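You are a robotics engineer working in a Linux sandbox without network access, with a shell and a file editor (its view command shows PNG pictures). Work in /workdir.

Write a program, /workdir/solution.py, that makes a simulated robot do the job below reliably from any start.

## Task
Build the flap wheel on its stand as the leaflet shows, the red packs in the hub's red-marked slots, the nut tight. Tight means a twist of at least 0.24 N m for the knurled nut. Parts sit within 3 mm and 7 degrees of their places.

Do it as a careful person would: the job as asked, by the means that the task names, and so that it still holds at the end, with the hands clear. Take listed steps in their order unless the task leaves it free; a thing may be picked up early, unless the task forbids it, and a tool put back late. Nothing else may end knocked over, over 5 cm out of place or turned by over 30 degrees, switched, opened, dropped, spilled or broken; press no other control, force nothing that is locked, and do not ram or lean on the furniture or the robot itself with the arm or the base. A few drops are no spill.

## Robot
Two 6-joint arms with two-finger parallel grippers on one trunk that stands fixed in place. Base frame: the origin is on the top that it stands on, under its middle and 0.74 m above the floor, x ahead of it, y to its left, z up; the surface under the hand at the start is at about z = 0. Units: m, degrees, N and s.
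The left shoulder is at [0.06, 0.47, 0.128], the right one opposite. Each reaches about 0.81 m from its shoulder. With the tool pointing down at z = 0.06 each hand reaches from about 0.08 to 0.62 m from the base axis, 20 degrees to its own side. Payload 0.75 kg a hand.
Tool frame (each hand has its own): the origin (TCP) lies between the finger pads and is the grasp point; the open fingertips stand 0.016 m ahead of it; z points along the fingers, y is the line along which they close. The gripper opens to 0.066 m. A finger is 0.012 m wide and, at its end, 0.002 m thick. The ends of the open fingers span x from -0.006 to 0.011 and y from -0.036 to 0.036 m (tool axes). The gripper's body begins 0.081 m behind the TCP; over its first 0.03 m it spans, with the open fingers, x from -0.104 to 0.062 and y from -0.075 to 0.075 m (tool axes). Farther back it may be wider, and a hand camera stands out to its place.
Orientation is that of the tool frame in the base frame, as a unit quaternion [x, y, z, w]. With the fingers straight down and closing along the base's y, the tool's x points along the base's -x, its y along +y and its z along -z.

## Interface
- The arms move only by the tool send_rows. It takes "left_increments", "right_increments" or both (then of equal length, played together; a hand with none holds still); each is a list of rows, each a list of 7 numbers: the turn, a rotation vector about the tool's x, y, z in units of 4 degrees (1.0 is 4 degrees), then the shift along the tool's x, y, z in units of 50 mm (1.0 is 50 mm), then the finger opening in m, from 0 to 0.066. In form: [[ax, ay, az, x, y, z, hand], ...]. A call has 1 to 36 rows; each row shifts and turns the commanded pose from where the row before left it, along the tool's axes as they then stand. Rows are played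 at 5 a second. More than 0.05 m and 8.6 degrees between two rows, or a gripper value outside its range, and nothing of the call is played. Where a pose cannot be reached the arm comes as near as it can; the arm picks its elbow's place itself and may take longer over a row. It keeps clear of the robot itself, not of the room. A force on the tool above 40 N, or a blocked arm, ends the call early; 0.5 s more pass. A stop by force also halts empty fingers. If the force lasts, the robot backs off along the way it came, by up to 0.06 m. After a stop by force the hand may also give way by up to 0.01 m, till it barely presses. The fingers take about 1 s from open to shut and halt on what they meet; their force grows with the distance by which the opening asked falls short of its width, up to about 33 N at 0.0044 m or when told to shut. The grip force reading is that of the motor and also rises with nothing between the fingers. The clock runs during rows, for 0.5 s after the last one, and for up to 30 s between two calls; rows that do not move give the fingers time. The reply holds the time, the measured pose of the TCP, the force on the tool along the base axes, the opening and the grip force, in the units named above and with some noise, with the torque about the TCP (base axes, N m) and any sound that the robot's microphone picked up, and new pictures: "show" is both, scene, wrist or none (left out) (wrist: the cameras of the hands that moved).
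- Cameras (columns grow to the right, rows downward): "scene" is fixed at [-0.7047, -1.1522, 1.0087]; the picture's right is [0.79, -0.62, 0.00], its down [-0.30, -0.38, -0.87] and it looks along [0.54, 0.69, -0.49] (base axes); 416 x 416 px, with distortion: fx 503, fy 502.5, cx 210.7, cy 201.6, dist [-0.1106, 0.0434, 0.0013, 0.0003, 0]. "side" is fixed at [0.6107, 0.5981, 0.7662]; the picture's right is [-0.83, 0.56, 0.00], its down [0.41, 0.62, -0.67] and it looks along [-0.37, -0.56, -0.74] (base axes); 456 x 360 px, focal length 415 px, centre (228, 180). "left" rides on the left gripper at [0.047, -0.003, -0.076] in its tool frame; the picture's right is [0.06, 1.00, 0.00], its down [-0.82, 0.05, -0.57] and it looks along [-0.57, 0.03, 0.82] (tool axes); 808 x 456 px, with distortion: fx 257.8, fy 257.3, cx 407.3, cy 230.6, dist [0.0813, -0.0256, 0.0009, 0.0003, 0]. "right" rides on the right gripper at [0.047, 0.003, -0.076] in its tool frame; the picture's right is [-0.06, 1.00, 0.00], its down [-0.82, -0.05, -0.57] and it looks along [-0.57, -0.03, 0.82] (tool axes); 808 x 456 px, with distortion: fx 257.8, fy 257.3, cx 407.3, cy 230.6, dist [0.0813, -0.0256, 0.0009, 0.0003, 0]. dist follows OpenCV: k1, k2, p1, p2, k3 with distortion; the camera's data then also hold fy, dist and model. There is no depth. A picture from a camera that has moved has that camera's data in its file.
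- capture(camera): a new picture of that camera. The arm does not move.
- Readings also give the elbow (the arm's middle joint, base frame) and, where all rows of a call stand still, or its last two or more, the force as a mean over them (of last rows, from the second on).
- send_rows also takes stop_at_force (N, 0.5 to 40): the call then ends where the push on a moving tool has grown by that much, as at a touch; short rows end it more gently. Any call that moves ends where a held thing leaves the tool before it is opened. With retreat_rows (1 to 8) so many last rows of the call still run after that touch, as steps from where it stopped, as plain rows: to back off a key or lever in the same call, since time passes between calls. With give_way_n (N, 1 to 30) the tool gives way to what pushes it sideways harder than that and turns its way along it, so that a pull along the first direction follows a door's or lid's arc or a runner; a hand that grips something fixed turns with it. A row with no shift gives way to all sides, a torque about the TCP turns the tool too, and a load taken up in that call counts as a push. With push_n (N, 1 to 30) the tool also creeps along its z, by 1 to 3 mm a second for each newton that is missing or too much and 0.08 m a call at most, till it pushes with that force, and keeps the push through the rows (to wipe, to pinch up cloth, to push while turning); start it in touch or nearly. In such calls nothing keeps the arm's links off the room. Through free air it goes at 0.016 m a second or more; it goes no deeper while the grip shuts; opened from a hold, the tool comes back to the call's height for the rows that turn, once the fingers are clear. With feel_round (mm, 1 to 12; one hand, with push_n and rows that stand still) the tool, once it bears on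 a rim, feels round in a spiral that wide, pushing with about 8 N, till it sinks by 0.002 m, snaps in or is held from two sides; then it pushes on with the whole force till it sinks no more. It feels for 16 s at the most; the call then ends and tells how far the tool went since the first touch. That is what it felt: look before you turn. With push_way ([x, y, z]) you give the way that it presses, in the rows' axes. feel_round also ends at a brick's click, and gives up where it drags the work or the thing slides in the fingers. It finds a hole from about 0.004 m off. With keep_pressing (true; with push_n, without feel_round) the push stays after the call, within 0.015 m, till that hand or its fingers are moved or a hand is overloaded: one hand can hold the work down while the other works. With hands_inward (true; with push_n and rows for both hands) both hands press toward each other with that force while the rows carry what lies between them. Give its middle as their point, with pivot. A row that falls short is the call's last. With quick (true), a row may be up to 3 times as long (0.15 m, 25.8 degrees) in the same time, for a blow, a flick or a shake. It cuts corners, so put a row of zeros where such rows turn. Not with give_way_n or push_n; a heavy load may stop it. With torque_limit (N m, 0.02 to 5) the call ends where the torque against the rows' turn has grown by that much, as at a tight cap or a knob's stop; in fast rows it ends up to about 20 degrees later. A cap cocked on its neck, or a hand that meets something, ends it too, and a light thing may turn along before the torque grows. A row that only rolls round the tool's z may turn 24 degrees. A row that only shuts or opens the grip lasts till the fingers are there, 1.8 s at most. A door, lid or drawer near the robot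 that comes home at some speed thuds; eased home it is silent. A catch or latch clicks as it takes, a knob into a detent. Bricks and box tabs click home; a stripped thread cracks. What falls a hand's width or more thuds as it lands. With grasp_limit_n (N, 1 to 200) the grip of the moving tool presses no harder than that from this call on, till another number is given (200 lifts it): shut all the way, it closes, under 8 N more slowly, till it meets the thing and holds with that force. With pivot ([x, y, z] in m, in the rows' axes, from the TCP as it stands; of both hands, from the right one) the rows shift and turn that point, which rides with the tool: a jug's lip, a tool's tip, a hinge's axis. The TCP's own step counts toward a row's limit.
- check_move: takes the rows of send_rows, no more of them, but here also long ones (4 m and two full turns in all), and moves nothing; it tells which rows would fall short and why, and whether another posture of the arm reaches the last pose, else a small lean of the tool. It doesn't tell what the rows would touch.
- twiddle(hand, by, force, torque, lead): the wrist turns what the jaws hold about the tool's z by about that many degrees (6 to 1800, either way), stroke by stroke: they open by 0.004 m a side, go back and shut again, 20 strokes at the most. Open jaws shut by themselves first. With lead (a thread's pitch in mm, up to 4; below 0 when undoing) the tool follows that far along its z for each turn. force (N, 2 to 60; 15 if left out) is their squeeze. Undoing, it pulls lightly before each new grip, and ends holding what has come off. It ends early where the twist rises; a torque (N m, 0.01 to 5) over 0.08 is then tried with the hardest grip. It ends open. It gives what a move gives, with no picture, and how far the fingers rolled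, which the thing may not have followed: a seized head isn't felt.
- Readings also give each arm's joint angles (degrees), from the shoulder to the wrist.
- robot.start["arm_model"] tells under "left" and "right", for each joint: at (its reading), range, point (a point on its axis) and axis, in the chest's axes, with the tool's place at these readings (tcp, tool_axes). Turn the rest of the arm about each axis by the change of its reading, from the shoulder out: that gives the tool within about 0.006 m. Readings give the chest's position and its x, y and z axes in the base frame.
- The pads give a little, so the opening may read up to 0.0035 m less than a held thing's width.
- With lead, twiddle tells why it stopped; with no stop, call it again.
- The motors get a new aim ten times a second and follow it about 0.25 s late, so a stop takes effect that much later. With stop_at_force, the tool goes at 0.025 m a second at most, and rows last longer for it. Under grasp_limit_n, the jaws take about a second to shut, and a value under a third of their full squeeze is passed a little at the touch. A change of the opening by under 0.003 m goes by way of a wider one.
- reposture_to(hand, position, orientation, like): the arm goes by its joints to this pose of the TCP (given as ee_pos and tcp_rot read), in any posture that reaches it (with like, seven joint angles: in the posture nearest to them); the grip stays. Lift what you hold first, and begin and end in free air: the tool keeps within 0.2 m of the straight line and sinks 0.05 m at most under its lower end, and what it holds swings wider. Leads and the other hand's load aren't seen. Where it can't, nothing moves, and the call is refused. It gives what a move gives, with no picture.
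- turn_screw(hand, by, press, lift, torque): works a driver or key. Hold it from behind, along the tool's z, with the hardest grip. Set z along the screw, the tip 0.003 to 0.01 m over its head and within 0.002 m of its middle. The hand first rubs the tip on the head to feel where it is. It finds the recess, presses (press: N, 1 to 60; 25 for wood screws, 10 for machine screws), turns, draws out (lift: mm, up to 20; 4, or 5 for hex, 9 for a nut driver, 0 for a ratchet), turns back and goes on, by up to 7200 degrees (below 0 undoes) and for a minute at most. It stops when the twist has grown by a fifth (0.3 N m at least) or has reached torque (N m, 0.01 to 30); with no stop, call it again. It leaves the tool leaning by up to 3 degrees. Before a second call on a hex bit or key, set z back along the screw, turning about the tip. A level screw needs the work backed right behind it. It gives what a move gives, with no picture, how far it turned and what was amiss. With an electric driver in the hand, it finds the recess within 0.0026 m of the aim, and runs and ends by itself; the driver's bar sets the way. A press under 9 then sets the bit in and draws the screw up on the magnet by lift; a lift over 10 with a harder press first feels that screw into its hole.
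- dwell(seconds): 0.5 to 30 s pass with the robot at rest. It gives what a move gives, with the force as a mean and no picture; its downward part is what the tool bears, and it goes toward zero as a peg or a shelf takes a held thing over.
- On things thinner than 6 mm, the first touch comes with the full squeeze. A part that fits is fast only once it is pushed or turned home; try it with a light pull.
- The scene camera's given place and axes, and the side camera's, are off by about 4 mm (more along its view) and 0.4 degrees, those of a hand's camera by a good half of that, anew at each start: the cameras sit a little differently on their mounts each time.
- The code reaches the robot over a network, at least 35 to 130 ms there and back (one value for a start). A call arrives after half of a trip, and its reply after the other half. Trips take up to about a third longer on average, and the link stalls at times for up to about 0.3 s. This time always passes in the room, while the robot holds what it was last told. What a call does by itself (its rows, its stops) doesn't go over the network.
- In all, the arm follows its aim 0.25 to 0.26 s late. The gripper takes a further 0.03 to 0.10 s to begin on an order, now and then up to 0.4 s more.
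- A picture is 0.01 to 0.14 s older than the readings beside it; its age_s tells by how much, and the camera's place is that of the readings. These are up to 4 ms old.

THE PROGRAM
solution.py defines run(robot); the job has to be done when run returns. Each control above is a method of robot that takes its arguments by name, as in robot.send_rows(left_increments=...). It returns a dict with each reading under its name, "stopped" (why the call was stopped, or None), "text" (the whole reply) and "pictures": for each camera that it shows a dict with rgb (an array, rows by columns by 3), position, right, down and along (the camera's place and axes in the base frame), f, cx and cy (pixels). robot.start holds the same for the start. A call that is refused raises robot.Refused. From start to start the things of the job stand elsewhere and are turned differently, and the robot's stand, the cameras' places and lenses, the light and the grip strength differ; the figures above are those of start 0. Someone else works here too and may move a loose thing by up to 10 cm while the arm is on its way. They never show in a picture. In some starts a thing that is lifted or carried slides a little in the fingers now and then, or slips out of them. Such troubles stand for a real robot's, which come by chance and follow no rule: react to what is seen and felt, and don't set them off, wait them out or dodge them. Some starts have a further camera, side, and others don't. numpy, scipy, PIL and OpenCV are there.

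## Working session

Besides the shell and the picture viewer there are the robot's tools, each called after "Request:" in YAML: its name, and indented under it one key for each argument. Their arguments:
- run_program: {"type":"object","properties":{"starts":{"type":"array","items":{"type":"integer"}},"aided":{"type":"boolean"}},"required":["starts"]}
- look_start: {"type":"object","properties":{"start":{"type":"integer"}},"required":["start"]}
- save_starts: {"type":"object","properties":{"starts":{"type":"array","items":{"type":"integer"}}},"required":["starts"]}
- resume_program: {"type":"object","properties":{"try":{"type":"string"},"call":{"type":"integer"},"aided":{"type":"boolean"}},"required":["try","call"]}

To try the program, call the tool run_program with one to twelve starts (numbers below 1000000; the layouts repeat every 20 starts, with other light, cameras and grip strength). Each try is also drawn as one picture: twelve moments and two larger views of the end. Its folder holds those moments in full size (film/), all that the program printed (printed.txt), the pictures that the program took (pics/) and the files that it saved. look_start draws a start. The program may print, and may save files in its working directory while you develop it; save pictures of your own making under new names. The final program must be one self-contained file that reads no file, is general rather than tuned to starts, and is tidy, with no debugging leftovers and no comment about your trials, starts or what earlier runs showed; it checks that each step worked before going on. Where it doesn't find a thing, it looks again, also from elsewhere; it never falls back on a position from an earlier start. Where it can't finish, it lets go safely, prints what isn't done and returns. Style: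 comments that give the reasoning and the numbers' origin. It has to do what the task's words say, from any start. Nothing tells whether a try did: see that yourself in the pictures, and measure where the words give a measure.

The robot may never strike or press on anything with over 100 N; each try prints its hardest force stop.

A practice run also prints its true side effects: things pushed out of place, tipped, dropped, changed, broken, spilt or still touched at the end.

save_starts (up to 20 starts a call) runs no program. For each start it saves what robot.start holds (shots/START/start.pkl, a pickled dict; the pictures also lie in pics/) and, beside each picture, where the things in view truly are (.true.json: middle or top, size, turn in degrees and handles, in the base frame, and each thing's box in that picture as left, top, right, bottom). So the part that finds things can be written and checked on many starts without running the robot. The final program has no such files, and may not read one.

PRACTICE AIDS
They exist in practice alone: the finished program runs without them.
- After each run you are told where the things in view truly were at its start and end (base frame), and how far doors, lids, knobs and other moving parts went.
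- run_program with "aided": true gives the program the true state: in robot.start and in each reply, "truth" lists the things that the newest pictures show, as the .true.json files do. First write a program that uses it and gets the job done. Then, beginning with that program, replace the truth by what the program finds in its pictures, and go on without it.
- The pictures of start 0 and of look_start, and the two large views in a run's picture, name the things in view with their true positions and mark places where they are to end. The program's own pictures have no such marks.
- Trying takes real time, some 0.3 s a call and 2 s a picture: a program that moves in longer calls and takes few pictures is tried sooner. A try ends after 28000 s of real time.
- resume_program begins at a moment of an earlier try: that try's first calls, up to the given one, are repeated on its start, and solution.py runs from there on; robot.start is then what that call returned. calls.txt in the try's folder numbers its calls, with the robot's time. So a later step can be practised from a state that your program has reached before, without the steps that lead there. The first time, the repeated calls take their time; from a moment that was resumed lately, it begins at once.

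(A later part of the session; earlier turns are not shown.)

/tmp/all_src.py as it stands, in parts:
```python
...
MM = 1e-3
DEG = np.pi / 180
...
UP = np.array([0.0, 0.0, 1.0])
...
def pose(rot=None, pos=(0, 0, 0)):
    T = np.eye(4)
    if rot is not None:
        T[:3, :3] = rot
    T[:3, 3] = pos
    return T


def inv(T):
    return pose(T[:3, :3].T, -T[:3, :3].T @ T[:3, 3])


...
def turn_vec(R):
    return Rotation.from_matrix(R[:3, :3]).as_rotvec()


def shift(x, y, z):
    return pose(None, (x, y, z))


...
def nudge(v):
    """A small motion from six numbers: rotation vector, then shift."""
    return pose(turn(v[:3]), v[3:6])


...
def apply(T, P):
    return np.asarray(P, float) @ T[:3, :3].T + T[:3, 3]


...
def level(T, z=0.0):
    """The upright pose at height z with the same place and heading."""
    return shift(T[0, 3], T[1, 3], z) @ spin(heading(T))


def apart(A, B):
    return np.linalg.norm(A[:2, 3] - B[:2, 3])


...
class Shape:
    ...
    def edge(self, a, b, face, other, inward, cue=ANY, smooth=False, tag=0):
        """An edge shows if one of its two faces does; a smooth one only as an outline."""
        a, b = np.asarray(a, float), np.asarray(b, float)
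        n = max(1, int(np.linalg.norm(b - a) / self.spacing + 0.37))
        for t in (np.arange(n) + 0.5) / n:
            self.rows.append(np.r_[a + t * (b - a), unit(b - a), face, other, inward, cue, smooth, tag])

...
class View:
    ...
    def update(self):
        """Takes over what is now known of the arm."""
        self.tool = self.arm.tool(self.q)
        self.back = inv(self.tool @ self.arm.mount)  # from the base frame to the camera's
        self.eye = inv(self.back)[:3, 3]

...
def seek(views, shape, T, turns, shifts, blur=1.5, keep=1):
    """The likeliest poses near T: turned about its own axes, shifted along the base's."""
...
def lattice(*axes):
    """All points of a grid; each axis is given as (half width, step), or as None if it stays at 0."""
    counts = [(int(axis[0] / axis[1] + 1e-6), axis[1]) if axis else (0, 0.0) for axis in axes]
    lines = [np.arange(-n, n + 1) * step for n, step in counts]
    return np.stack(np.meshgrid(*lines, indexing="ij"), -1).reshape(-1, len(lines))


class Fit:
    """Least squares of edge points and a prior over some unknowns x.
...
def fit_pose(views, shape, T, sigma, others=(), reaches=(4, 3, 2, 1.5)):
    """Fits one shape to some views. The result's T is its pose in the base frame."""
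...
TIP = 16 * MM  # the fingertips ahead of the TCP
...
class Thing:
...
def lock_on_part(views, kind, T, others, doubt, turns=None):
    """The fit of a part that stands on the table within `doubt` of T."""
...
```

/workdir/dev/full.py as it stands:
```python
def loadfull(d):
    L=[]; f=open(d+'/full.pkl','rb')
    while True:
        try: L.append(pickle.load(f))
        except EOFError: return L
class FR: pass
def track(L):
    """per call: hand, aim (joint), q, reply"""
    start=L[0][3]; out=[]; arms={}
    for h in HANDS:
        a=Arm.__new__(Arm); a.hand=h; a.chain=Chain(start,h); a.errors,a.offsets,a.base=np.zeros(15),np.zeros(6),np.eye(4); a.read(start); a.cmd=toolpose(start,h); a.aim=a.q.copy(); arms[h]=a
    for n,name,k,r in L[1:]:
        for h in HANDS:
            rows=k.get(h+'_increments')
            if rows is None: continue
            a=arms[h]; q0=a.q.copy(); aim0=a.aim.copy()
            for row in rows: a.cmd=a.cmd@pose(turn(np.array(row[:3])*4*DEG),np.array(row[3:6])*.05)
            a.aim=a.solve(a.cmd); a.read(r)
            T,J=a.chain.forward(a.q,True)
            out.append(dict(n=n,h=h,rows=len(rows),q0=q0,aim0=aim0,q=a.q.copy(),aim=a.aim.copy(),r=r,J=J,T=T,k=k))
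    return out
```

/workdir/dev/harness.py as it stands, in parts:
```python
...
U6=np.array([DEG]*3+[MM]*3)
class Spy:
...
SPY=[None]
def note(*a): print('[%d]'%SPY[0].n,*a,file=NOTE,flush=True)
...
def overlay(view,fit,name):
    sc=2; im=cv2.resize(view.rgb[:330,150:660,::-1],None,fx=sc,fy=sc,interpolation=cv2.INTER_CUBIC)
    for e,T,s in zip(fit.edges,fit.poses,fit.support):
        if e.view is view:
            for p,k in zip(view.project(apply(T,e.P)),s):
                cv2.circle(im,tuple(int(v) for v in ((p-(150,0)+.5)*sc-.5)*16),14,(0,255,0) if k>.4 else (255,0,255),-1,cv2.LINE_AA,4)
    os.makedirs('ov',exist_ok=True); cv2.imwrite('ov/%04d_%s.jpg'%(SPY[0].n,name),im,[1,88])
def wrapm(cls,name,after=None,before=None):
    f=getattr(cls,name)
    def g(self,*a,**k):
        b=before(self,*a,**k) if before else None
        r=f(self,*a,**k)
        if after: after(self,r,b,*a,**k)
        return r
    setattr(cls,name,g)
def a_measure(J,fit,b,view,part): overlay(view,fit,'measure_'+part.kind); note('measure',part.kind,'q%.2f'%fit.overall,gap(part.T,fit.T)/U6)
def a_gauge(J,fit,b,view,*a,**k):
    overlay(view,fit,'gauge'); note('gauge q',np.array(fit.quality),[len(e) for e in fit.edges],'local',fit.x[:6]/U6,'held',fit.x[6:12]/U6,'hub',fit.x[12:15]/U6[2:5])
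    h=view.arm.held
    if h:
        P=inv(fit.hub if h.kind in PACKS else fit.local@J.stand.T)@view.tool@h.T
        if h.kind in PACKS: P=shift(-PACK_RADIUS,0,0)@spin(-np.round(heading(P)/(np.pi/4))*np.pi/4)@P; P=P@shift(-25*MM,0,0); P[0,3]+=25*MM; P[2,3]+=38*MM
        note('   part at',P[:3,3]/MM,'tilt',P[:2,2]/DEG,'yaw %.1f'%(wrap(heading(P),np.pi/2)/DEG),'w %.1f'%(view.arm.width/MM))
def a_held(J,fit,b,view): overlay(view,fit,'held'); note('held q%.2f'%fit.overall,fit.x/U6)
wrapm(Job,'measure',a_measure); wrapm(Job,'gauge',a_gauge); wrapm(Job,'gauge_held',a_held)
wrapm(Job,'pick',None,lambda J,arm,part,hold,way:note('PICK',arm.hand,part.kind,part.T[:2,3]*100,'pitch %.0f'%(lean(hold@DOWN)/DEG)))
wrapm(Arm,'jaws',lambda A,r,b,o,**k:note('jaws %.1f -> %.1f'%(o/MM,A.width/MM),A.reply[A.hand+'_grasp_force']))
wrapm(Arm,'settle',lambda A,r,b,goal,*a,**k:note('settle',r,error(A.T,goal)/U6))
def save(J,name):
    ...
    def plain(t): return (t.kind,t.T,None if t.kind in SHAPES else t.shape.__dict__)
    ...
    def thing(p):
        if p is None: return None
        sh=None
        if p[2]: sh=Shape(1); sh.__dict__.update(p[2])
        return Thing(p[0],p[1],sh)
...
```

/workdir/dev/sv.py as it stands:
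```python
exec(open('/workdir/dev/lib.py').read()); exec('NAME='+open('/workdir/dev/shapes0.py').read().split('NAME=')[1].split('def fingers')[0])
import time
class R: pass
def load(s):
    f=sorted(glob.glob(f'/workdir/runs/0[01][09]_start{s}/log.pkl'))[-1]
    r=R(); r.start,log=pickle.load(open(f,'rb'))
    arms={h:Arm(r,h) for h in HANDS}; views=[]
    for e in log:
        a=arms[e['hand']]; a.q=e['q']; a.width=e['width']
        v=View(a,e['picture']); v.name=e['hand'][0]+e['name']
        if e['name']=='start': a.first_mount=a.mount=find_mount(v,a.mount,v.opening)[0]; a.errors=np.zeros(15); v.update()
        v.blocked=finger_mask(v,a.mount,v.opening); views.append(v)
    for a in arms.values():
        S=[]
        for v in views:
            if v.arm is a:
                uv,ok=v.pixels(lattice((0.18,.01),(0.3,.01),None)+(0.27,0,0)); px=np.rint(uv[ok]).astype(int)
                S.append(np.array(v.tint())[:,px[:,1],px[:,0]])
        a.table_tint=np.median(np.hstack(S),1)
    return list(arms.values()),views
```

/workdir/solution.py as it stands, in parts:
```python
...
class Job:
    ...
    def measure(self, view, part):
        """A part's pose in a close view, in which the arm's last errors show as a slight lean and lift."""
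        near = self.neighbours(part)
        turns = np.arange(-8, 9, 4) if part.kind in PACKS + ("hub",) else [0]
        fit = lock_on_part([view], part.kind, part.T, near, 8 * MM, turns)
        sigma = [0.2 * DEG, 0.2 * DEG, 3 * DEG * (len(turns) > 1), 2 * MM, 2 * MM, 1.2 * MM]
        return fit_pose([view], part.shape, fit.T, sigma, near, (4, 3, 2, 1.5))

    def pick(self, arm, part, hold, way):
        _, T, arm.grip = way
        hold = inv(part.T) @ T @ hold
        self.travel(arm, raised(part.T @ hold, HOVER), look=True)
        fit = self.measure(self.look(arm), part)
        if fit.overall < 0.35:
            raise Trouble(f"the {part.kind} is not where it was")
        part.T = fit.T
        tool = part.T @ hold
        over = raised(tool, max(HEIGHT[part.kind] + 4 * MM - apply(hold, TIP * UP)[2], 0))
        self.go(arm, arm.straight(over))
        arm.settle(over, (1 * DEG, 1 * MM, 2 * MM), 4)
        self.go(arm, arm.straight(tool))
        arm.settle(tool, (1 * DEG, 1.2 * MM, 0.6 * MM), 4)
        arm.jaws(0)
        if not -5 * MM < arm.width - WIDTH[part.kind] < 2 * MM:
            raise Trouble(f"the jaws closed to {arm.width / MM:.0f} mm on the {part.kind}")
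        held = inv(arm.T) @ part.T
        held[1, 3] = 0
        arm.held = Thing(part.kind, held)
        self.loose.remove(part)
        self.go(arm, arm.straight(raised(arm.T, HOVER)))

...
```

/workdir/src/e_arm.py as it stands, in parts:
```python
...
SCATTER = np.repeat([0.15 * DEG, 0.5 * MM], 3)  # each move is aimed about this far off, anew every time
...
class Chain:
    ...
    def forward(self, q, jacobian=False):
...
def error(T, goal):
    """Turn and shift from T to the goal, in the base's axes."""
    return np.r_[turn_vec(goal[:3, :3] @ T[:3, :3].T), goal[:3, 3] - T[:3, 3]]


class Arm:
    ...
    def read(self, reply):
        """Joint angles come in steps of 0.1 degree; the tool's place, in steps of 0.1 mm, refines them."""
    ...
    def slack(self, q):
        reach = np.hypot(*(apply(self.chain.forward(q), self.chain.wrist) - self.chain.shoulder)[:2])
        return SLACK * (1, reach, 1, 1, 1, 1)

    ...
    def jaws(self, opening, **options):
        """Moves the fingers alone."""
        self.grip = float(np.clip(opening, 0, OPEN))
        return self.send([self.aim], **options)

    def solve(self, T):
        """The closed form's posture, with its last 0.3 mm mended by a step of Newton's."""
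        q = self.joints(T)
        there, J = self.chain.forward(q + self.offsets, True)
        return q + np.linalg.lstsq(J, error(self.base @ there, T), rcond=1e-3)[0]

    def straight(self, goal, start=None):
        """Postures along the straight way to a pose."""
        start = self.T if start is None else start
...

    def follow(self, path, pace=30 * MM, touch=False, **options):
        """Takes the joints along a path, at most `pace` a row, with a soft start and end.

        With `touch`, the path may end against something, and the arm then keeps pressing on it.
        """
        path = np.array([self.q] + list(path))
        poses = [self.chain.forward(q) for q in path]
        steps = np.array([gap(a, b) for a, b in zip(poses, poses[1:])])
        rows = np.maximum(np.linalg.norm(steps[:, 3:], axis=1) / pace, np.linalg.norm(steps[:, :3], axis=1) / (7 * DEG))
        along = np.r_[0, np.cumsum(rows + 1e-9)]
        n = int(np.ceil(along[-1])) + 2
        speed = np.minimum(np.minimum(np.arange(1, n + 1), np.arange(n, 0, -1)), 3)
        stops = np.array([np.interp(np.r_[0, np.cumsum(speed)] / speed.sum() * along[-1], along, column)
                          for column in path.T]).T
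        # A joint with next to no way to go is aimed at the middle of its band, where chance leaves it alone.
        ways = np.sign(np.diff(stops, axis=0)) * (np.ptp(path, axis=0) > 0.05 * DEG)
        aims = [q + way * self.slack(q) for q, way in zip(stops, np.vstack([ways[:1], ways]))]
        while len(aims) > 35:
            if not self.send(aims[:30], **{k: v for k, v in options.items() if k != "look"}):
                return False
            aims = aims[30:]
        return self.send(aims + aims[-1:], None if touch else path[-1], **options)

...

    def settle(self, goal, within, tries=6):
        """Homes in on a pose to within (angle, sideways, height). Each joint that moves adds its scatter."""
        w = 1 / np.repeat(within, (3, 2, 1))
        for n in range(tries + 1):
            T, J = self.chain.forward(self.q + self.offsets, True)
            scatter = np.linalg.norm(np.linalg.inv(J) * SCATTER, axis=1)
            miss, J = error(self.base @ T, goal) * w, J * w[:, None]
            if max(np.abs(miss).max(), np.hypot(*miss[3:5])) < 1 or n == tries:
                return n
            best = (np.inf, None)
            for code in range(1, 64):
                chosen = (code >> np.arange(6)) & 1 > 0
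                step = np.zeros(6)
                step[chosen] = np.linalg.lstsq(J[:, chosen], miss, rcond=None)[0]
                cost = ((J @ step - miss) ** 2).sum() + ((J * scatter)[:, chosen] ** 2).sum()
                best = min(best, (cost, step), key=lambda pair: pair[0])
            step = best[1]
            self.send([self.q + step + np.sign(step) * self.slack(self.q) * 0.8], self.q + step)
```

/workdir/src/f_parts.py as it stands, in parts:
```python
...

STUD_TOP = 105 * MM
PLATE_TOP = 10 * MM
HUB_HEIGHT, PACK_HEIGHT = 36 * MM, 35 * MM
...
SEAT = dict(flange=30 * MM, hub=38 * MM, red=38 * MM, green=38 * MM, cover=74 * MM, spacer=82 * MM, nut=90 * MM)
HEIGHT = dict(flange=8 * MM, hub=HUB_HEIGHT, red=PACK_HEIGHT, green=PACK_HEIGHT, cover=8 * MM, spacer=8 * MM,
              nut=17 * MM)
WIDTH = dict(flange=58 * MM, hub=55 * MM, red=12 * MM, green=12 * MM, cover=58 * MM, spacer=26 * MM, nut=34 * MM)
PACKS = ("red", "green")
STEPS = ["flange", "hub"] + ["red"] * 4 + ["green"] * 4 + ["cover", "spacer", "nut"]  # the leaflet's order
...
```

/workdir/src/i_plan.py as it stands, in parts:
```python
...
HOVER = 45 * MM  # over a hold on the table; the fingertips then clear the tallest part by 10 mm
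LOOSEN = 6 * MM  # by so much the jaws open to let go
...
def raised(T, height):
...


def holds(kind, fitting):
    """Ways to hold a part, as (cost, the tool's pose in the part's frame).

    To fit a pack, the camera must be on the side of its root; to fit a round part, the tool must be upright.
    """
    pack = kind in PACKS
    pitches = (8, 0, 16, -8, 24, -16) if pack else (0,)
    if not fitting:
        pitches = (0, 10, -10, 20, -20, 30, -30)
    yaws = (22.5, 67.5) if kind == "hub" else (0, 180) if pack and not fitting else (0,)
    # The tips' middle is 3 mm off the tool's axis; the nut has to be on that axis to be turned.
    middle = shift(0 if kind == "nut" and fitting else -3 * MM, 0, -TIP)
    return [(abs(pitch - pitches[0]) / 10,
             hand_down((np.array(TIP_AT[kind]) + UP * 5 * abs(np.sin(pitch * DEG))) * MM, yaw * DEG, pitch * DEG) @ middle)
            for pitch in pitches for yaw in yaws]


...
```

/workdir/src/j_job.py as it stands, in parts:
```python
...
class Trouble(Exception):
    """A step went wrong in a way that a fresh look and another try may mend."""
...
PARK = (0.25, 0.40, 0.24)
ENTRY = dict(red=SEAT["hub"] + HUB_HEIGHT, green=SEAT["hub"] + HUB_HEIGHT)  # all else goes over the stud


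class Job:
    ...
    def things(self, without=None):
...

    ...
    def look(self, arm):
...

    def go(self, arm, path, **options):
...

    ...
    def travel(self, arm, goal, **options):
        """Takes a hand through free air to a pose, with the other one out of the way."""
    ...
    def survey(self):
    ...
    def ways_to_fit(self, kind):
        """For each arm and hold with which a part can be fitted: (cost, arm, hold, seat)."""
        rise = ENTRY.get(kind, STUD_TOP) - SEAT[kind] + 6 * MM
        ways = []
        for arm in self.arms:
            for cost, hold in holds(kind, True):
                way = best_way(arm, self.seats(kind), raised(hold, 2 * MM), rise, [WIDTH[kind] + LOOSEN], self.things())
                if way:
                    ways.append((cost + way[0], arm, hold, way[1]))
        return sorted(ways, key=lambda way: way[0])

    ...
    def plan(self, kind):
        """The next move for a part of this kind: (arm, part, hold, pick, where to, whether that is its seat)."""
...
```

View /workdir/v/a.png

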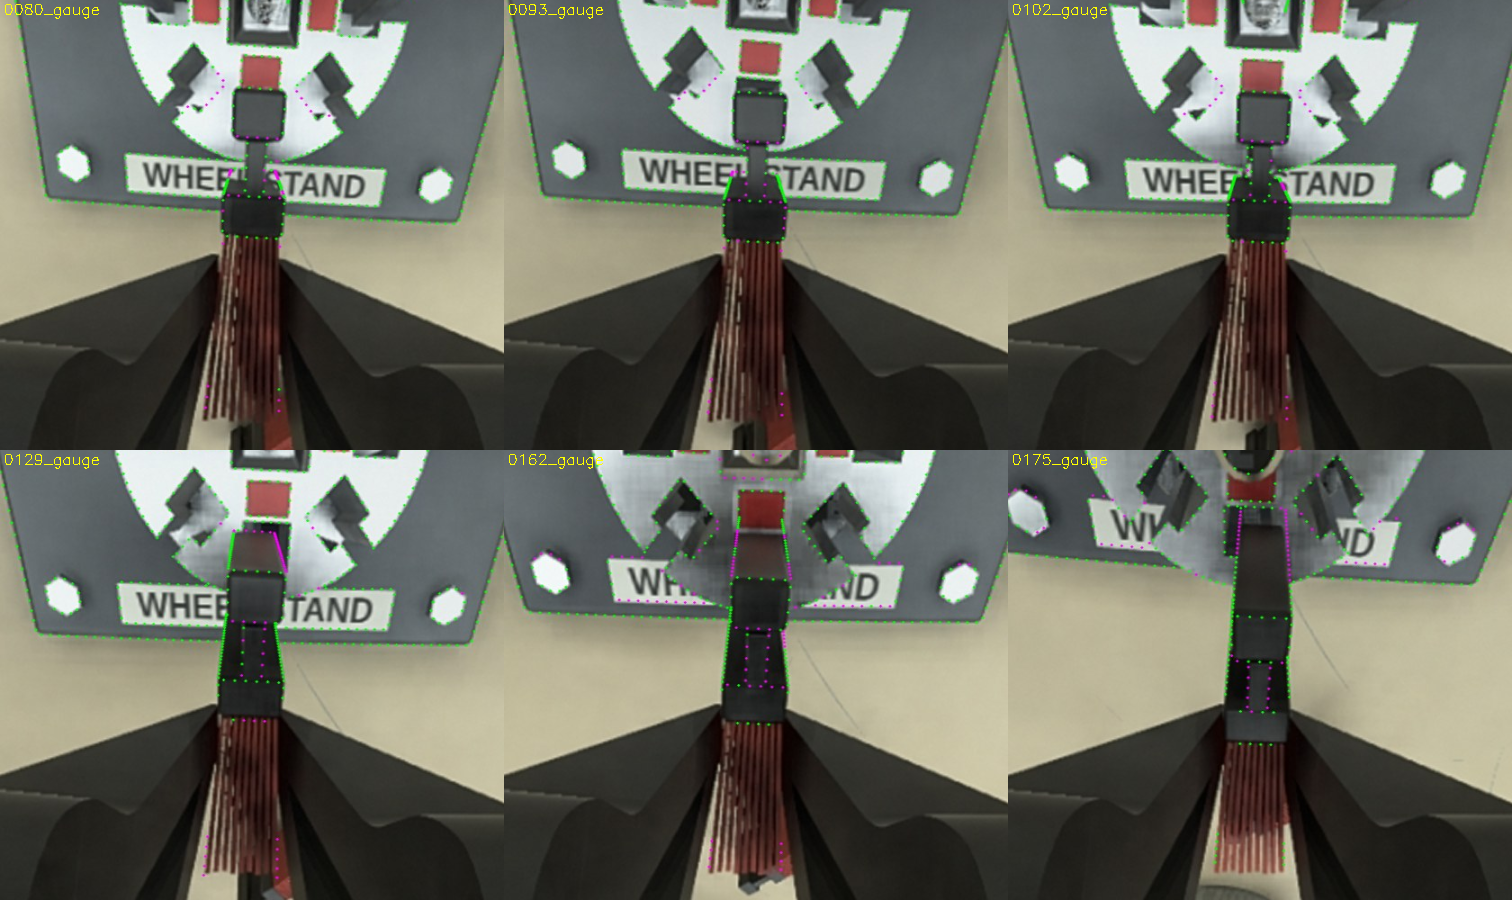

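```bash
cd /workdir
python3 - <<'E'
s=open('src/e_arm.py').read()
a=s.index('    def settle(self')
s=s[:a]+'''    def edge_toward(self, goal, within, at=(0, 0, 0), **options):
        """One short move to a pose, by just those joints that gain more than their scatter spoils.

        What counts is the angle, and the place of the tool's point `at`, in units of (angle, sideways, height).
        """
        T, J = self.chain.forward(self.q + self.offsets, True)
        scatter = np.linalg.inv(J) * SCATTER
        size = np.linalg.norm(scatter, axis=1)
        leak = size * np.exp(-0.95 * self.slack(self.q) / size)  # what gets past the band of a joint at rest
        J[3:] += np.cross(J[:3].T, T[:3, :3] @ at).T
        J /= np.repeat(within, (3, 2, 1))[:, None]
        miss, ways = J @ (self.solve(goal) - self.q), []
        for code in range(1, 64):
            moved, step = (code >> np.arange(6)) & 1 > 0, np.zeros(6)
            step[moved] = np.linalg.lstsq(J[:, moved], miss, rcond=None)[0]
            spoilt = ((J[:, moved] @ scatter[moved]) ** 2).sum() + ((J * leak)[:, ~moved] ** 2).sum()
            ways.append((((J @ step - miss) ** 2).sum() + spoilt, step))
        return self.follow([self.q + min(ways, key=lambda way: way[0])[1]], 4 * MM, **options)

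    def settle(self, goal, within, at=(0, 0, 0), tries=6):
        """Homes in on a pose. True if it got there."""
        for n in range(tries + 1):
            miss = error(self.T @ shift(*at), goal @ shift(*at)) / np.repeat(within, (3, 2, 1))
            if max(np.abs(miss).max(), np.hypot(*miss[3:5])) < 1:
                return True
            if n == tries or not self.edge_toward(goal, within, at):
                return False


'''
s=s.replace("(np.ptp(path, axis=0) > 0.05 * DEG)","(np.ptp(path, axis=0) > 0.02 * DEG)")
open('src/e_arm.py','w').write(s)
s=open('src/i_plan.py').read()
s=s.replace("pitches = (8, 0, 16, -8, 24, -16) if pack else (0,)","pitches = (-4, 4, -12, 12, 20) if pack else (0,)")
open('src/i_plan.py','w').write(s)
s=open('src/j_job.py').read()
s=s.replace('''ENTRY = dict(red=SEAT["hub"] + HUB_HEIGHT, green=SEAT["hub"] + HUB_HEIGHT)  # all else goes over the stud
''','''# The heights at which a part's underside meets a narrow place: the stud's top, the square's, or the hub's.
MOUTHS = dict(flange=(STUD_TOP, SQUARE_TOP), hub=(STUD_TOP, SQUARE_TOP), red=(SEAT["cover"],), green=(SEAT["cover"],),
              cover=(STUD_TOP,), spacer=(STUD_TOP,), nut=(STUD_TOP,))
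# How far a held part may have moved in the tool's frame: if it has kept still, and if it has slid.
STILL = np.array([0.3 * DEG, 0.5 * DEG, 0.5 * DEG, 0.7 * MM, 0.3 * MM, 0.7 * MM])
SLID = np.array([1 * DEG, 4 * DEG, 3 * DEG, 2 * MM, 0.7 * MM, 2 * MM])
FINE = (0.8 * DEG, 0.5 * MM, 1.5 * MM)  # over a mouth, whose chamfers catch a miss of about 1.5 mm
''')
s=s.replace("rise = ENTRY.get(kind, STUD_TOP) - SEAT[kind] + 6 * MM","rise = MOUTHS[kind][0] - SEAT[kind] + 6 * MM")
open('src/j_job.py','w').write(s)
s=open('src/f_parts.py').read()
s=s.replace("STUD_TOP = 105 * MM\n","STUD_TOP, SQUARE_TOP = 105 * MM, 72 * MM\n")
open('src/f_parts.py','w').write(s)
E
cat > src/k_do.py <<'E'
    # ------------------------------------------------------------ picking and putting down

    def neighbours(self, part):
        return [thing for thing in self.things(part) if apart(thing.T, part.T) < thing.shape.radius + 0.08]

    def measure(self, view, part):
        """A part's pose in a close view, in which the arm's last errors show as a slight lean and lift."""
        near = self.neighbours(part)
        turns = np.arange(-8, 9, 4) if part.kind in PACKS + ("hub",) else [0]
        fit = lock_on_part([view], part.kind, part.T, near, 8 * MM, turns)
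        sigma = [0.2 * DEG, 0.2 * DEG, 3 * DEG * (len(turns) > 1), 2 * MM, 2 * MM, 1.2 * MM]
        return fit_pose([view], part.shape, fit.T, sigma, near, (4, 3, 2, 1.5))

    def pick(self, arm, part, hold, way):
        _, part.T, arm.grip = way
        self.travel(arm, raised(part.T @ hold, HOVER), look=True)
        fit = self.measure(self.look(arm), part)
        if fit.overall < 0.35:
            raise Trouble(f"the {part.kind} is not where it was")
        part.T = fit.T
        tool = part.T @ hold
        over = raised(tool, max(HEIGHT[part.kind] + 4 * MM - apply(hold, TIP * UP)[2], 0))
        self.go(arm, arm.straight(over))
        arm.settle(over, (1 * DEG, 1.2 * MM, 2.5 * MM), tries=4)
        self.go(arm, arm.straight(tool), pace=8 * MM, touch=True)
        arm.settle(tool, (1 * DEG, 1.5 * MM, 1 * MM), tries=3)
        arm.jaws(0)
        if not -5 * MM < arm.width - WIDTH[part.kind] < 2 * MM:
            raise Trouble(f"the jaws closed to {arm.width / MM:.0f} mm on the {part.kind}")
        held = inv(arm.T) @ part.T
        held[1, 3] = 0
        arm.held = Thing(part.kind, held)
        self.loose.remove(part)
        self.go(arm, arm.straight(raised(arm.T, HOVER)), look=True)
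        self.gauge_held(self.look(arm))

    def gauge_held(self, view):
        """Finds the part's pose in the jaws. One picture tells its tilt poorly, so a slide has to be plain."""
        arm, held = view.arm, view.arm.held
        others = [(view, thing.shape, view.back @ thing.T) for thing in [self.stand] + self.built]

        def fitted(T, sigma):
            fit = Fit(lambda x: [(view, held.shape, inv(arm.mount) @ nudge(x) @ T)], sigma, hidden=lambda x: others)
            fit.T = nudge(fit.x) @ T
            return fit

        turns = np.outer(np.arange(-16, 17, 4) * DEG, held.T[1, :3])
        shifts = lattice((9 * MM, 1.5 * MM), None, (12 * MM, 2 * MM)) @ view.tool[:3, :3].T
        starts = seek([view], held.shape, view.tool @ held.T, turns, shifts, keep=2)
        slid = max((fitted(T, SLID) for T in [held.T] + [inv(view.tool) @ T for T in starts]), key=lambda f: f.overall)
        still = fitted(held.T, STILL)
        fit = slid if slid.overall > still.overall + 0.05 else still
        held.T = fit.T
        return fit

    def let_go(self, arm, rise):
        T = arm.T @ arm.held.T
        arm.jaws(arm.width + LOOSEN + 2 * MM)
        part, arm.held = Thing(arm.held.kind, T), None
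        self.go(arm, arm.straight(raised(arm.T, rise)), pace=15 * MM, look=True)
        return part

    def put_down(self, arm, T):
        self.travel(arm, raised(T @ inv(arm.held.T), HOVER), look=True)
        self.gauge_held(self.look(arm))
        tool = T @ inv(arm.held.T)
        self.go(arm, arm.straight(raised(tool, 5 * MM)))
        arm.edge_toward(raised(tool, -1.5 * MM), (0.7 * DEG, 3 * MM, 1 * MM), touch=True)
        part = self.let_go(arm, HOVER)
        part.T = level(part.T)
        self.loose.append(part)

    # ------------------------------------------------------------ fitting

    def gauge(self, view):
        """Fits the stand, and the hub with its play on the square, to one picture.

        The result's `local` is the small motion from the map's frame to that in which this arm works here.
        """
        held = view.arm.held
        pivot = raised(self.stand.T, SEAT["cover"])
        hub = [thing for thing in self.built if thing.kind == "hub"]
        rest = [thing for thing in self.built + self.loose if thing not in hub and apart(thing.T, pivot) < 0.16]
        in_hand = [(view, held.shape, view.back @ view.tool @ held.T)] if held else []

        def local(x):
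            return pivot @ nudge(x[:6]) @ inv(pivot)

        def play(x):
            return nudge([0, 0, *x[6:], 0])

        def scene(x):
            back = view.back @ local(x)
            return [(view, self.stand.shape, back @ self.stand.T)] + [(view, h.shape, back @ h.T @ play(x)) for h in hub]

        def hidden(x):
            return in_hand + [(view, thing.shape, view.back @ local(x) @ thing.T) for thing in rest]

        fit = Fit(scene, [0.25 * DEG] * 3 + [1.5 * MM] * 3 + [2 * DEG, 0.3 * MM, 0.3 * MM], (8, 5, 3, 2, 1.5),
                  hidden=hidden)
        fit.local = local(fit.x)
        fit.hub = fit.local @ hub[0].T @ play(fit.x) @ inv(hub[0].T) if hub else None
        return fit

    def aim(self, arm, seat):
        """By a new picture: the tool's pose with the held part seated, and the part's leading point on the tool."""
        view, held = self.look(arm), arm.held
        self.gauge_held(view)
        fit = self.gauge(view)
        there = (fit.hub if held.kind in PACKS else fit.local) @ seat
        return there @ inv(held.T), apply(held.T, ROOT if held.kind in PACKS else (0, 0, 0))

    def enter(self, arm, seat, mouth, tool, at):
        """Takes the held part's underside through a mouth that lies so high over its seat."""
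        for aside in np.array([(0, 0), (0, 0), (-1, 0), (1, 0), (0, 1), (0, -1), (0, 0), (0, 0)]) * MM:
            over = raised(seat @ shift(*aside, 0) @ inv(seat) @ tool, mouth)
            self.go(arm, arm.straight(raised(over, 4 * MM)), pace=8 * MM)
            arm.settle(raised(over, 3.5 * MM), FINE, at)
            arm.edge_toward(raised(over, -4 * MM), FINE, at, touch=True, look=True)
            tool, at = self.aim(arm, seat)
            if (apply(arm.T, at) - apply(tool, at))[2] < mouth - 1.5 * MM or arm.held.kind == "nut":
                return tool, at
            self.go(arm, arm.straight(raised(arm.T, 8 * MM)), pace=8 * MM)
        raise Trouble(f"the {arm.held.kind} does not go on")

    def fit_on(self, arm, seat):
        kind = arm.held.kind
        mouths = np.subtract(MOUTHS[kind], SEAT[kind])
        self.travel(arm, raised(seat @ inv(arm.held.T), mouths[0] + 14 * MM), look=True)
        tool, at = self.aim(arm, seat)
        for mouth in mouths:
            tool, at = self.enter(arm, seat, mouth, tool, at)
        if kind == "nut":
            return
        self.go(arm, arm.straight(raised(tool, -1.5 * MM)), pace=6 * MM, touch=True, look=True)
        tool, at = self.aim(arm, seat)
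        part = self.let_go(arm, mouths[0] + 10 * MM)
        part.T = seat
        self.built.append(part)
        fit = self.gauge(self.look(arm))
        if kind == "hub":
            part.T = inv(fit.local) @ fit.hub @ part.T

    def step(self, kind):
        while True:
            arm, part, hold, way, T, final = self.plan(kind)
            self.pick(arm, part, hold, way)
            if final:
                return self.fit_on(arm, T)
            self.put_down(arm, T)


ROOT = np.array([-25.1, 0, 0]) * MM
E
python3 - <<'E'
s=open('dev/harness.py').read()
a=s.index('def a_gauge('); b=s.index("wrapm(Job,'pick'")
s=s[:a]+'''LAST={}
def a_gauge(J,fit,b,view,*a,**k):
    overlay(view,[fit]+([LAST['held']] if view.arm.held and LAST.get('view') is view else []),'gauge'); note('gauge q',np.array(fit.quality),[len(e) for e in fit.edges],'local',fit.x[:6]/U6,'hub',fit.x[6:9]/U6[2:5])
def a_held(J,fit,b,view):
    LAST.update(held=fit,view=view); overlay(view,fit,'held'); D=fit.T@inv(b); note('held q%.2f'%fit.overall,len(fit.edges[0]),np.r_[turn_vec(D),D[:3,3]]/U6,'w %.1f'%(view.arm.width/MM))
def a_aim(J,r,b,arm,seat):
    tool,at=r; d=seat[:3,:3].T@(apply(arm.T,at)-apply(tool,at)); note('   part at',d/MM+(0,0,SEAT[arm.held.kind]/MM),'turn',seat[:3,:3].T@error(tool,arm.T)[:3]/DEG)
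wrapm(Job,'measure',a_measure); wrapm(Job,'gauge',a_gauge); wrapm(Job,'gauge_held',a_held,lambda J,view:view.arm.held.T.copy()); wrapm(Job,'aim',a_aim)
'''+s[b:]
s=s.replace("for e,T,s in zip(fit.edges,fit.poses,fit.support):","for e,T,s in [t for f in (fit if isinstance(fit,list) else [fit]) for t in zip(f.edges,f.poses,f.support)]:")
s=s.replace("wrapm(Arm,'settle',lambda A,r,b,goal,*a,**k:note('settle',r,error(A.T,goal)/U6))","wrapm(Arm,'settle',lambda A,r,b,goal,within,at=(0,0,0),**k:note('settle',SPY[0].n-b,error(A.T@shift(*at),goal@shift(*at))/U6),lambda *a,**k:SPY[0].n)")
open('dev/harness.py','w').write(s)
E
cat > dev/run1.py <<'E'
def run(robot):
    SPY[0]=robot=Spy(robot); t=time.time()
    J=Job(robot); J.survey(); note('survey',len(J.loose),time.time()-t); save(J,'survey')
    try:
        for kind in STEPS:
            J.step(kind); save(J,kind); note('done',kind,time.time()-t)
    except Exception: traceback.print_exc()
    print('time',time.time()-t)
E
cat dev/t12.py; python3 dev/t12.py 2>&1 | tail -30
```

```text
# dry-run of the planner on truth layouts
exec(open('/workdir/dev/sv.py').read())
STAND={0:(.295,.09),1:(.295,.09),2:(.295,-.01),3:(.295,-.01),4:(.245,-.01),5:(.245,-.06),6:(.245,.09),7:(.295,-.01),8:(.295,-.01),9:(.295,-.01)}
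def leafof(s):
    for f in glob.glob(f'/workdir/shots/{s}/pics/*.true.json'):
        for t in json.load(open(f))['things']:
            if t['name']=='leaflet': return Thing('leaflet',shift(*t['centre'][:2],0)@spin((t['yaw']+90)*DEG)@shift(-.0965,0,0))
for s in map(int,sys.argv[1:]):
    r=R(); r.start=pickle.load(open(f'/workdir/shots/{s}/start.pkl','rb'))
    J=Job(r); J.stand=Thing('stand',shift(*STAND[s],0)); J.fixtures.append(leafof(s)); J.loose=[Thing(k,T) for k,T in truth(s)]
    out=[]; t=time.time()
    for kind in STEPS:
        for n in range(3):
            p=J.plan(kind)
            if not p: out.append(kind+' NONE'+str([(p.T[:2,3],round(heading(p.T)/DEG)) for p in J.loose if p.kind==kind])+str(len(J.ways_to_fit(kind)))); break
            arm,part,hold,pick,T,final=p
            part.T=T; pitch=np.arcsin(-hold[0,2]*np.sign(-hold[0,0]) if kind in PACKS else np.sin(lean(hold@DOWN)))/DEG
            out.append('%s%s:%s%.0f/%.1f'%(kind[0],'' if final else '>(%.2f,%.2f)'%tuple(T[:2,3]),arm.hand[0].upper(),pitch,pick[0]))
            if final: J.loose.remove(part); J.built.append(part); break
    print(s,'%.0fs'%(time.time()-t),' '.join(out),flush=True)
```

```bash
cd /workdir && python3 dev/t12.py 0 1 2 3 4 5 2>&1 | tail -30; cat src/*.py dev/harness.py dev/run1.py > solution.py
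```

```text
0 7s f:L0/0.3 h>(0.15,0.00):R0/0.0 h:L0/0.1 r:L-4/0.3 r:L-4/0.5 r:L-4/0.5 r>(0.11,0.21):L0/0.8 r:L-4/0.1 g:L-4/0.0 g:R4/0.3 g:L-12/1.3 g>(0.15,0.00):R0/0.5 g:L-4/0.1 c:L0/0.0 s:L0/0.5 n>(0.15,-0.03):R0/0.0 n:L0/0.2
1 8s f:L0/0.0 h>(0.21,-0.06):R0/0.1 h:L0/0.4 r:L-4/0.3 r:L-4/0.4 r:L-4/0.4 r:L-12/0.9 g:L-4/0.3 g:R4/0.1 g:L20/1.1 green NONE[(array([0.334, 0.172]), -1)]4 c:L0/0.0 s>(0.15,-0.03):R20/1.0 s:L0/0.1 n>(0.15,-0.03):R0/0.0 n:L0/0.2
2 8s f:L0/0.0 h:R0/0.1 r:L-4/0.1 r:L-4/0.2 r:R4/0.4 r:L-4/0.6 g:R-4/0.1 g:R-4/0.4 g:L-4/0.9 g:R-12/1.5 c:L0/0.0 s>(0.33,-0.32):R20/0.8 s:R0/0.0 n>(0.33,-0.32):R20/1.0 n:R0/0.0
3 4s f:L0/0.0 h:L0/0.1 r:L-4/0.1 r:L-4/0.4 r:R-4/0.6 r:R4/0.8 g:R-4/0.2 g:R-4/0.4 g:R-4/0.5 g:R-4/0.6 c:L0/0.0 s:L0/1.2 n:R0/0.1
4 5s f:R0/0.0 h:L0/0.1 r:L-4/0.1 r:L-4/0.3 r:L-4/0.1 r>(0.20,-0.23):R30/0.7 r:R-4/0.1 g:R-4/0.3 g:R-4/0.5 g:L-12/1.4 g:L-12/2.8 c:L0/0.1 s:R0/0.0 n:R0/0.3
5 6s f>(0.15,0.04):L0/0.0 f:R0/0.2 h:R0/0.2 r:L-4/0.1 r:L-4/0.2 r:L-12/0.6 r>(0.14,0.07):L0/0.0 r:R-4/0.3 g:R-4/0.4 g:R-4/0.5 g:R-4/0.5 g:R-4/0.5 c:R0/1.0 s:R0/1.3 n:R0/0.2
```

Request:
run_program:
  starts: [3]

```text
start 3: the program ran to its end; ended at 639 s after 281 calls; force stops 0; side effects: fw nut is still touched; picture: runs/013_start3/film.png
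truly, at the start (base frame, m): steel flange middle [0.328, 0.201, 0.004], turned -86.0 degrees; slotted hub middle [0.241, 0.114, 0.018], turned -117.0 degrees; red flap pack middle [0.09, 0.054, 0.018], turned 17.0 degrees; green flap pack middle [0.099, -0.209, 0.018], turned -174.0 degrees; red flap pack middle [0.156, -0.029, 0.018], turned -49.0 degrees; green flap pack middle [0.347, -0.301, 0.018], turned 91.0 degrees; red flap pack middle [0.375, -0.024, 0.018], turned 27.0 degrees; green flap pack middle [0.313, -0.149, 0.018], turned -80.0 degrees; red flap pack middle [0.309, 0.396, 0.018], turned 100.0 degrees; green flap pack middle [0.322, -0.423, 0.018], turned 145.0 degrees; blue cover plate middle [0.441, 0.243, 0.004], turned 128.0 degrees; black spacer middle [0.401, 0.051, 0.004], turned 89.0 degrees; knurled nut middle [0.073, -0.154, 0.009], turned 128.0 degrees; wire brush middle [0.61, 0.47, 0.02], turned -82.0 degrees; parts bin middle [0.58, -0.57, 0.063], turned -90.0 degrees; leaflet middle [0.579, -0.11, 0.133], turned -82.0 degrees
truly, at the end (base frame, m): steel flange middle [0.295, -0.011, 0.034], turned -102.0 degrees; slotted hub middle [0.295, -0.01, 0.056], turned -90.0 degrees; red flap pack middle [0.295, -0.053, 0.055], turned -90.0 degrees; green flap pack middle [0.264, -0.04, 0.055], turned -135.0 degrees; red flap pack middle [0.252, -0.009, 0.055], turned -180.0 degrees; green flap pack middle [0.326, -0.04, 0.055], turned -45.0 degrees; red flap pack middle [0.339, -0.009, 0.055], turned 0.0 degrees; green flap pack middle [0.399, 0.003, 0.006], turned 170.0 degrees; red flap pack middle [0.295, 0.034, 0.055], turned 90.0 degrees; green flap pack middle [0.264, 0.021, 0.055], turned 135.0 degrees; blue cover plate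 middle [0.295, -0.01, 0.078], turned 90.0 degrees; black spacer middle [0.295, -0.01, 0.086], turned -126.0 degrees; knurled nut middle [0.294, -0.01, 0.112], turned 120.0 degrees; leaflet middle [0.579, -0.11, 0.133], turned -82.0 degrees; wire brush middle [0.61, 0.47, 0.02], turned -82.0 degrees
time 744.6078763008118
```

```bash
cd /workdir/runs/013_start3 && grep -E "PICK|part at|done|jaws 0|held" notes.txt | cut -c1-120
```

```text
[18] PICK left flange [33.52 20.03] pitch 0
[22] jaws 0.0 -> 56.2 28.2
[23] held q0.53 132 [0.02 0.15 0.02 -0.05 0.10 -0.11] w 56.2
[24] held q0.63 132 [-0.09 -0.02 0.01 -0.08 -0.03 0.18] w 56.2
[24]    part at [-1.25 -3.58 112.11] turn [0.28 0.67 -0.22]
[32] held q0.62 132 [-0.08 0.01 0.01 0.04 -0.05 -0.03] w 56.2
[32]    part at [0.63 -0.47 102.18] turn [0.14 -0.17 -0.07]
[39] held q0.64 126 [0.00 -0.30 -0.58 0.64 0.14 -0.61] w 56.2
[39]    part at [-0.41 -0.32 67.61] turn [0.12 -0.40 0.68]
[40] held q0.77 107 [0.03 0.06 -0.01 -0.05 0.01 0.08] w 56.2
[40]    part at [0.45 -0.47 30.80] turn [-0.05 -0.37 0.15]
[42] done flange 131.3123116493225
[42] PICK left hub [24.80 11.35] pitch 0
[46] jaws 0.0 -> 55.0 27.7
[47] held q0.71 427 [-0.12 0.06 -0.08 0.15 -0.00 -0.07] w 55.0
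[48] held q0.80 427 [-0.09 0.07 -0.02 0.03 -0.00 0.02] w 55.0
[48]    part at [0.42 -1.98 114.91] turn [-0.40 0.16 -0.37]
[51] held q0.79 427 [-0.07 -0.02 -0.01 -0.01 0.01 0.01] w 55.0
[51]    part at [1.20 0.55 103.17] turn [0.25 0.03 -0.01]
[56] held q0.81 421 [0.02 0.01 -0.00 0.02 -0.00 -0.03] w 55.0
[56]    part at [-0.66 -0.29 62.56] turn [0.03 0.02 0.03]
[57] held q0.81 379 [0.03 0.13 -0.00 0.01 -0.01 -0.02] w 55.0
[57]    part at [-0.51 -0.26 38.46] turn [-0.06 -0.04 0.15]
[59] done hub 182.88985586166382
[59] PICK left red [16.33 -3.03] pitch 4
[64] jaws 0.0 -> 11.6 27.7
[65] held q0.76 143 [-0.02 -0.16 -0.08 -0.13 -0.10 -0.36] w 11.6
[66] held q0.69 135 [0.07 1.69 -0.06 -3.42 -0.06 1.17] w 11.4
[66]    part at [3.47 1.39 86.71] turn [0.04 1.23 -0.46]
[74] held q0.67 136 [-0.02 -0.13 0.14 -0.08 0.02 -0.05] w 11.4
[74]    part at [0.60 1.35 74.74] turn [0.54 -0.08 -0.05]
[83] held q0.63 122 [-0.01 0.09 -0.09 0.12 -0.03 -0.17] w 11.4
[83]    part at [0.08 -0.81 67.51] turn [-0.09 -0.23 0.54]
[84] held q0.59 26 [0.00 0.04 -0.01 -0.32 0.08 -0.22] w 11.4
[84]    part at [0.44 0.04 38.42] turn [-0.11 -0.01 -0.13]
[86] done red 243.24899077415466
[86] PICK left red [31.51 39.50] pitch 4
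[92] jaws 0.0 -> 11.5 28.0
[93] held q0.74 141 [0.17 -0.11 -0.19 0.34 0.01 -0.20] w 11.5
[94] held q0.68 140 [-0.03 0.02 0.06 -0.23 0.05 0.35] w 11.5
[94]    part at [1.68 1.33 79.44] turn [0.10 -0.99 -0.44]
[99] held q0.67 127 [-0.03 0.05 0.09 -0.05 0.00 0.15] w 11.5
[99]    part at [0.32 0.09 68.41] turn [0.14 -0.13 -0.50]
[100] held q0.62 29 [0.00 0.01 0.03 0.03 0.02 -0.16] w 11.5
[100]    part at [-0.58 0.07 38.39] turn [-0.06 0.16 -0.14]
[102] done red 284.08107566833496
[102] PICK right red [38.27 -2.46] pitch 4
[113] jaws 0.0 -> 11.9 27.7
[114] held q0.77 139 [-0.05 -0.48 -0.23 0.32 0.03 -2.34] w 11.9
[115] held q0.71 139 [-0.02 -0.05 0.04 0.07 -0.00 -0.26] w 11.9
[115]    part at [-1.36 -0.38 89.27] turn [-0.11 -0.17 0.27]
[121] held q0.62 121 [0.04 0.12 0.12 0.13 -0.02 -0.30] w 11.9
[121]    part at [-0.76 -0.09 68.11] turn [-0.21 0.12 -0.07]
[122] held q0.46 59 [-0.00 0.08 -0.08 -0.14 -0.02 -0.05] w 11.9
[122]    part at [-0.18 0.50 41.10] turn [0.26 -0.40 -0.00]
[124] done red 323.5725767612457
[124] PICK right red [9.75 5.28] pitch 4
[130] jaws 0.0 -> 11.6 27.5
[131] held q0.74 143 [-0.07 -0.05 0.11 -0.31 0.12 0.04] w 11.6
[132] held q0.69 146 [-0.00 -0.01 -0.10 -0.24 -0.03 -0.02] w 11.6
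[132]    part at [0.49 -1.98 87.82] turn [-0.67 0.20 -0.00]
[140] held q0.62 137 [0.04 0.14 -0.04 0.05 -0.01 -0.10] w 11.6
[140]    part at [-0.03 -0.14 69.64] turn [-0.35 0.18 -0.09]
[141] held q0.62 28 [-0.01 0.67 0.06 0.40 0.02 -0.25] w 11.6
[141]    part at [-1.53 0.25 39.23] turn [-0.21 0.84 0.27]
[143] done red 364.14100313186646
[143] PICK right green [35.42 -30.18] pitch 4
[149] jaws 0.0 -> 11.4 27.7
[150] held q0.76 140 [-0.40 -3.71 0.19 1.21 -0.02 -1.10] w 11.4
[151] held q0.73 139 [0.07 -0.04 -0.05 -0.04 0.00 0.08] w 11.4
[151]    part at [1.05 -1.46 82.61] turn [-0.46 -0.79 -0.01]
[153] held q0.65 126 [0.03 -0.03 -0.02 0.00 0.04 -0.04] w 11.4
[153]    part at [0.19 0.53 68.72] turn [-0.29 -0.31 0.37]
[154] held q0.57 28 [-0.01 0.09 -0.21 -0.39 -0.15 -0.22] w 11.4
[154]    part at [-0.26 0.67 39.21] turn [-0.13 0.14 0.07]
[156] done green 397.0974612236023
[156] PICK right green [32.97 -42.46] pitch 4
[162] jaws 0.0 -> 12.1 28.0
[163] held q0.68 134 [0.01 -0.07 0.50 0.51 0.26 -0.30] w 12.1
[164] held q0.62 134 [0.03 -0.28 0.10 0.00 0.01 -0.00] w 12.1
[164]    part at [2.74 3.87 79.52] turn [0.47 0.61 -0.33]
[172] held q0.62 130 [0.07 0.02 -0.20 0.02 0.01 -0.08] w 12.1
[172]    part at [0.21 -1.51 74.41] turn [-0.19 -0.08 -0.87]
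[176] held q0.61 128 [0.46 17.23 -0.40 -4.41 0.24 -3.75] w 12.1
[176]    part at [-3.27 0.13 83.49] turn [-0.89 17.05 0.31]
[185] held q0.68 84 [0.26 2.62 -0.80 1.29 0.20 0.58] w 12.0
[185]    part at [-5.02 -0.70 69.89] turn [-0.63 2.47 1.51]
[186] held q0.00 0 [0.00 0.00 0.00 -0.00 -0.00 0.00] w 12.0
[186]    part at [-2.58 -0.75 40.66] turn [-0.09 -0.03 0.90]
[188] done green 492.2080554962158
[188] PICK right green [10.64 -21.08] pitch 4
[195] jaws 0.0 -> 11.5 27.8
[196] held q0.66 131 [0.08 0.33 0.11 0.08 0.09 -0.60] w 11.5
[197] held q0.63 131 [0.02 0.11 -0.05 0.02 -0.00 -0.56] w 11.5
[197]    part at [1.16 -0.49 84.55] turn [0.15 -1.05 -2.53]
[201] held q0.62 119 [0.14 0.17 0.03 0.18 -0.01 -0.41] w 11.5
[201]    part at [-0.82 -0.49 70.42] turn [-0.11 0.22 0.26]
[202] held q0.48 50 [-0.02 0.21 -0.03 0.93 0.00 -0.64] w 11.5
[202]    part at [-1.72 -0.78 40.28] turn [0.05 0.49 0.40]
[204] done green 535.6315450668335
[204] PICK right green [32.02 -14.95] pitch 4
[209] jaws 0.0 -> 11.7 27.4
[210] held q0.74 133 [-0.40 -0.36 0.50 0.43 0.10 -2.34] w 11.7
[211] held q0.64 131 [0.03 -0.18 0.27 0.06 -0.15 0.17] w 11.7
[211]    part at [-0.06 1.44 81.10] turn [-0.39 0.54 -2.64]
[215] held q0.66 127 [0.26 15.31 0.20 -3.78 -0.29 -3.16] w 11.7
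[215]    part at [-2.76 -0.53 81.28] turn [-1.13 15.27 -0.67]
[224] held q0.69 96 [0.54 5.91 -1.51 2.79 0.38 2.96] w 11.7
[224]    part at [-3.60 0.07 70.90] turn [-1.01 5.69 2.65]
[225] held q0.33 25 [0.00 0.01 -0.09 -0.12 0.12 -0.00] w 11.8
[225]    part at [-0.23 1.01 51.97] turn [-0.33 -1.22 0.75]
[227] done green 606.9519150257111
[227] PICK left cover [44.80 24.28] pitch 0
[234] jaws 0.0 -> 56.4 28.1
[235] held q0.69 134 [-0.01 -0.27 0.03 -0.46 0.01 -0.14] w 56.4
[236] held q0.63 134 [0.03 0.16 -0.00 0.03 0.00 -0.19] w 56.4
[236]    part at [-0.22 -2.03 114.98] turn [0.58 0.55 -0.17]
[241] held q0.64 134 [0.02 0.12 0.01 -0.00 0.04 -0.06] w 56.4
[241]    part at [0.29 -0.01 103.66] turn [0.03 0.17 0.15]
[244] held q0.64 134 [0.02 0.15 -0.01 -0.04 -0.02 0.01] w 56.4
[244]    part at [0.27 -0.10 103.50] turn [0.07 -0.23 0.13]
[250] held q0.63 133 [0.00 0.17 0.00 0.01 -0.01 -0.11] w 56.3
[250]    part at [-1.00 -0.85 102.62] turn [-0.18 -0.06 0.23]
[251] held q0.28 131 [-0.08 14.23 -0.29 -1.33 -0.55 -2.88] w 55.2
[251]    part at [-0.76 -0.76 86.52] turn [0.25 13.22 -0.84]
[253] done cover 669.4669167995453
[253] PICK left spacer [40.81 5.03] pitch 0
[257] jaws 0.0 -> 23.9 27.6
[258] held q0.76 69 [-0.08 -1.72 -0.02 0.63 0.01 0.10] w 23.9
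[259] held q0.57 69 [0.01 -0.07 -0.02 -0.08 -0.10 0.27] w 23.9
[259]    part at [-1.16 -1.33 118.51] turn [0.42 0.01 -0.20]
[262] held q0.66 69 [-0.01 -0.07 -0.01 0.07 -0.03 0.08] w 23.9
[262]    part at [-0.45 0.33 100.47] turn [0.35 -0.16 0.22]
[263] held q0.72 59 [-0.00 -0.02 -0.00 0.56 -0.01 -0.06] w 23.3
[263]    part at [0.58 -0.42 94.45] turn [0.17 -1.43 0.19]
[265] done spacer 710.4477758407593
[265] PICK right nut [8.13 -15.49] pitch 0
[271] jaws 0.0 -> 31.4 28.0
[272] held q0.59 76 [0.16 -3.60 0.23 -2.93 -0.14 2.07] w 31.4
[273] held q0.61 77 [0.00 0.02 0.02 -0.21 -0.14 0.14] w 31.4
[273]    part at [-0.97 -0.24 112.85] turn [0.56 0.87 0.14]
[281] held q0.60 77 [-0.01 0.01 -0.00 -0.09 0.01 0.12] w 31.4
[281]    part at [0.86 0.22 102.06] turn [0.08 -0.13 0.11]
[281] done nut 744.6078629493713
```

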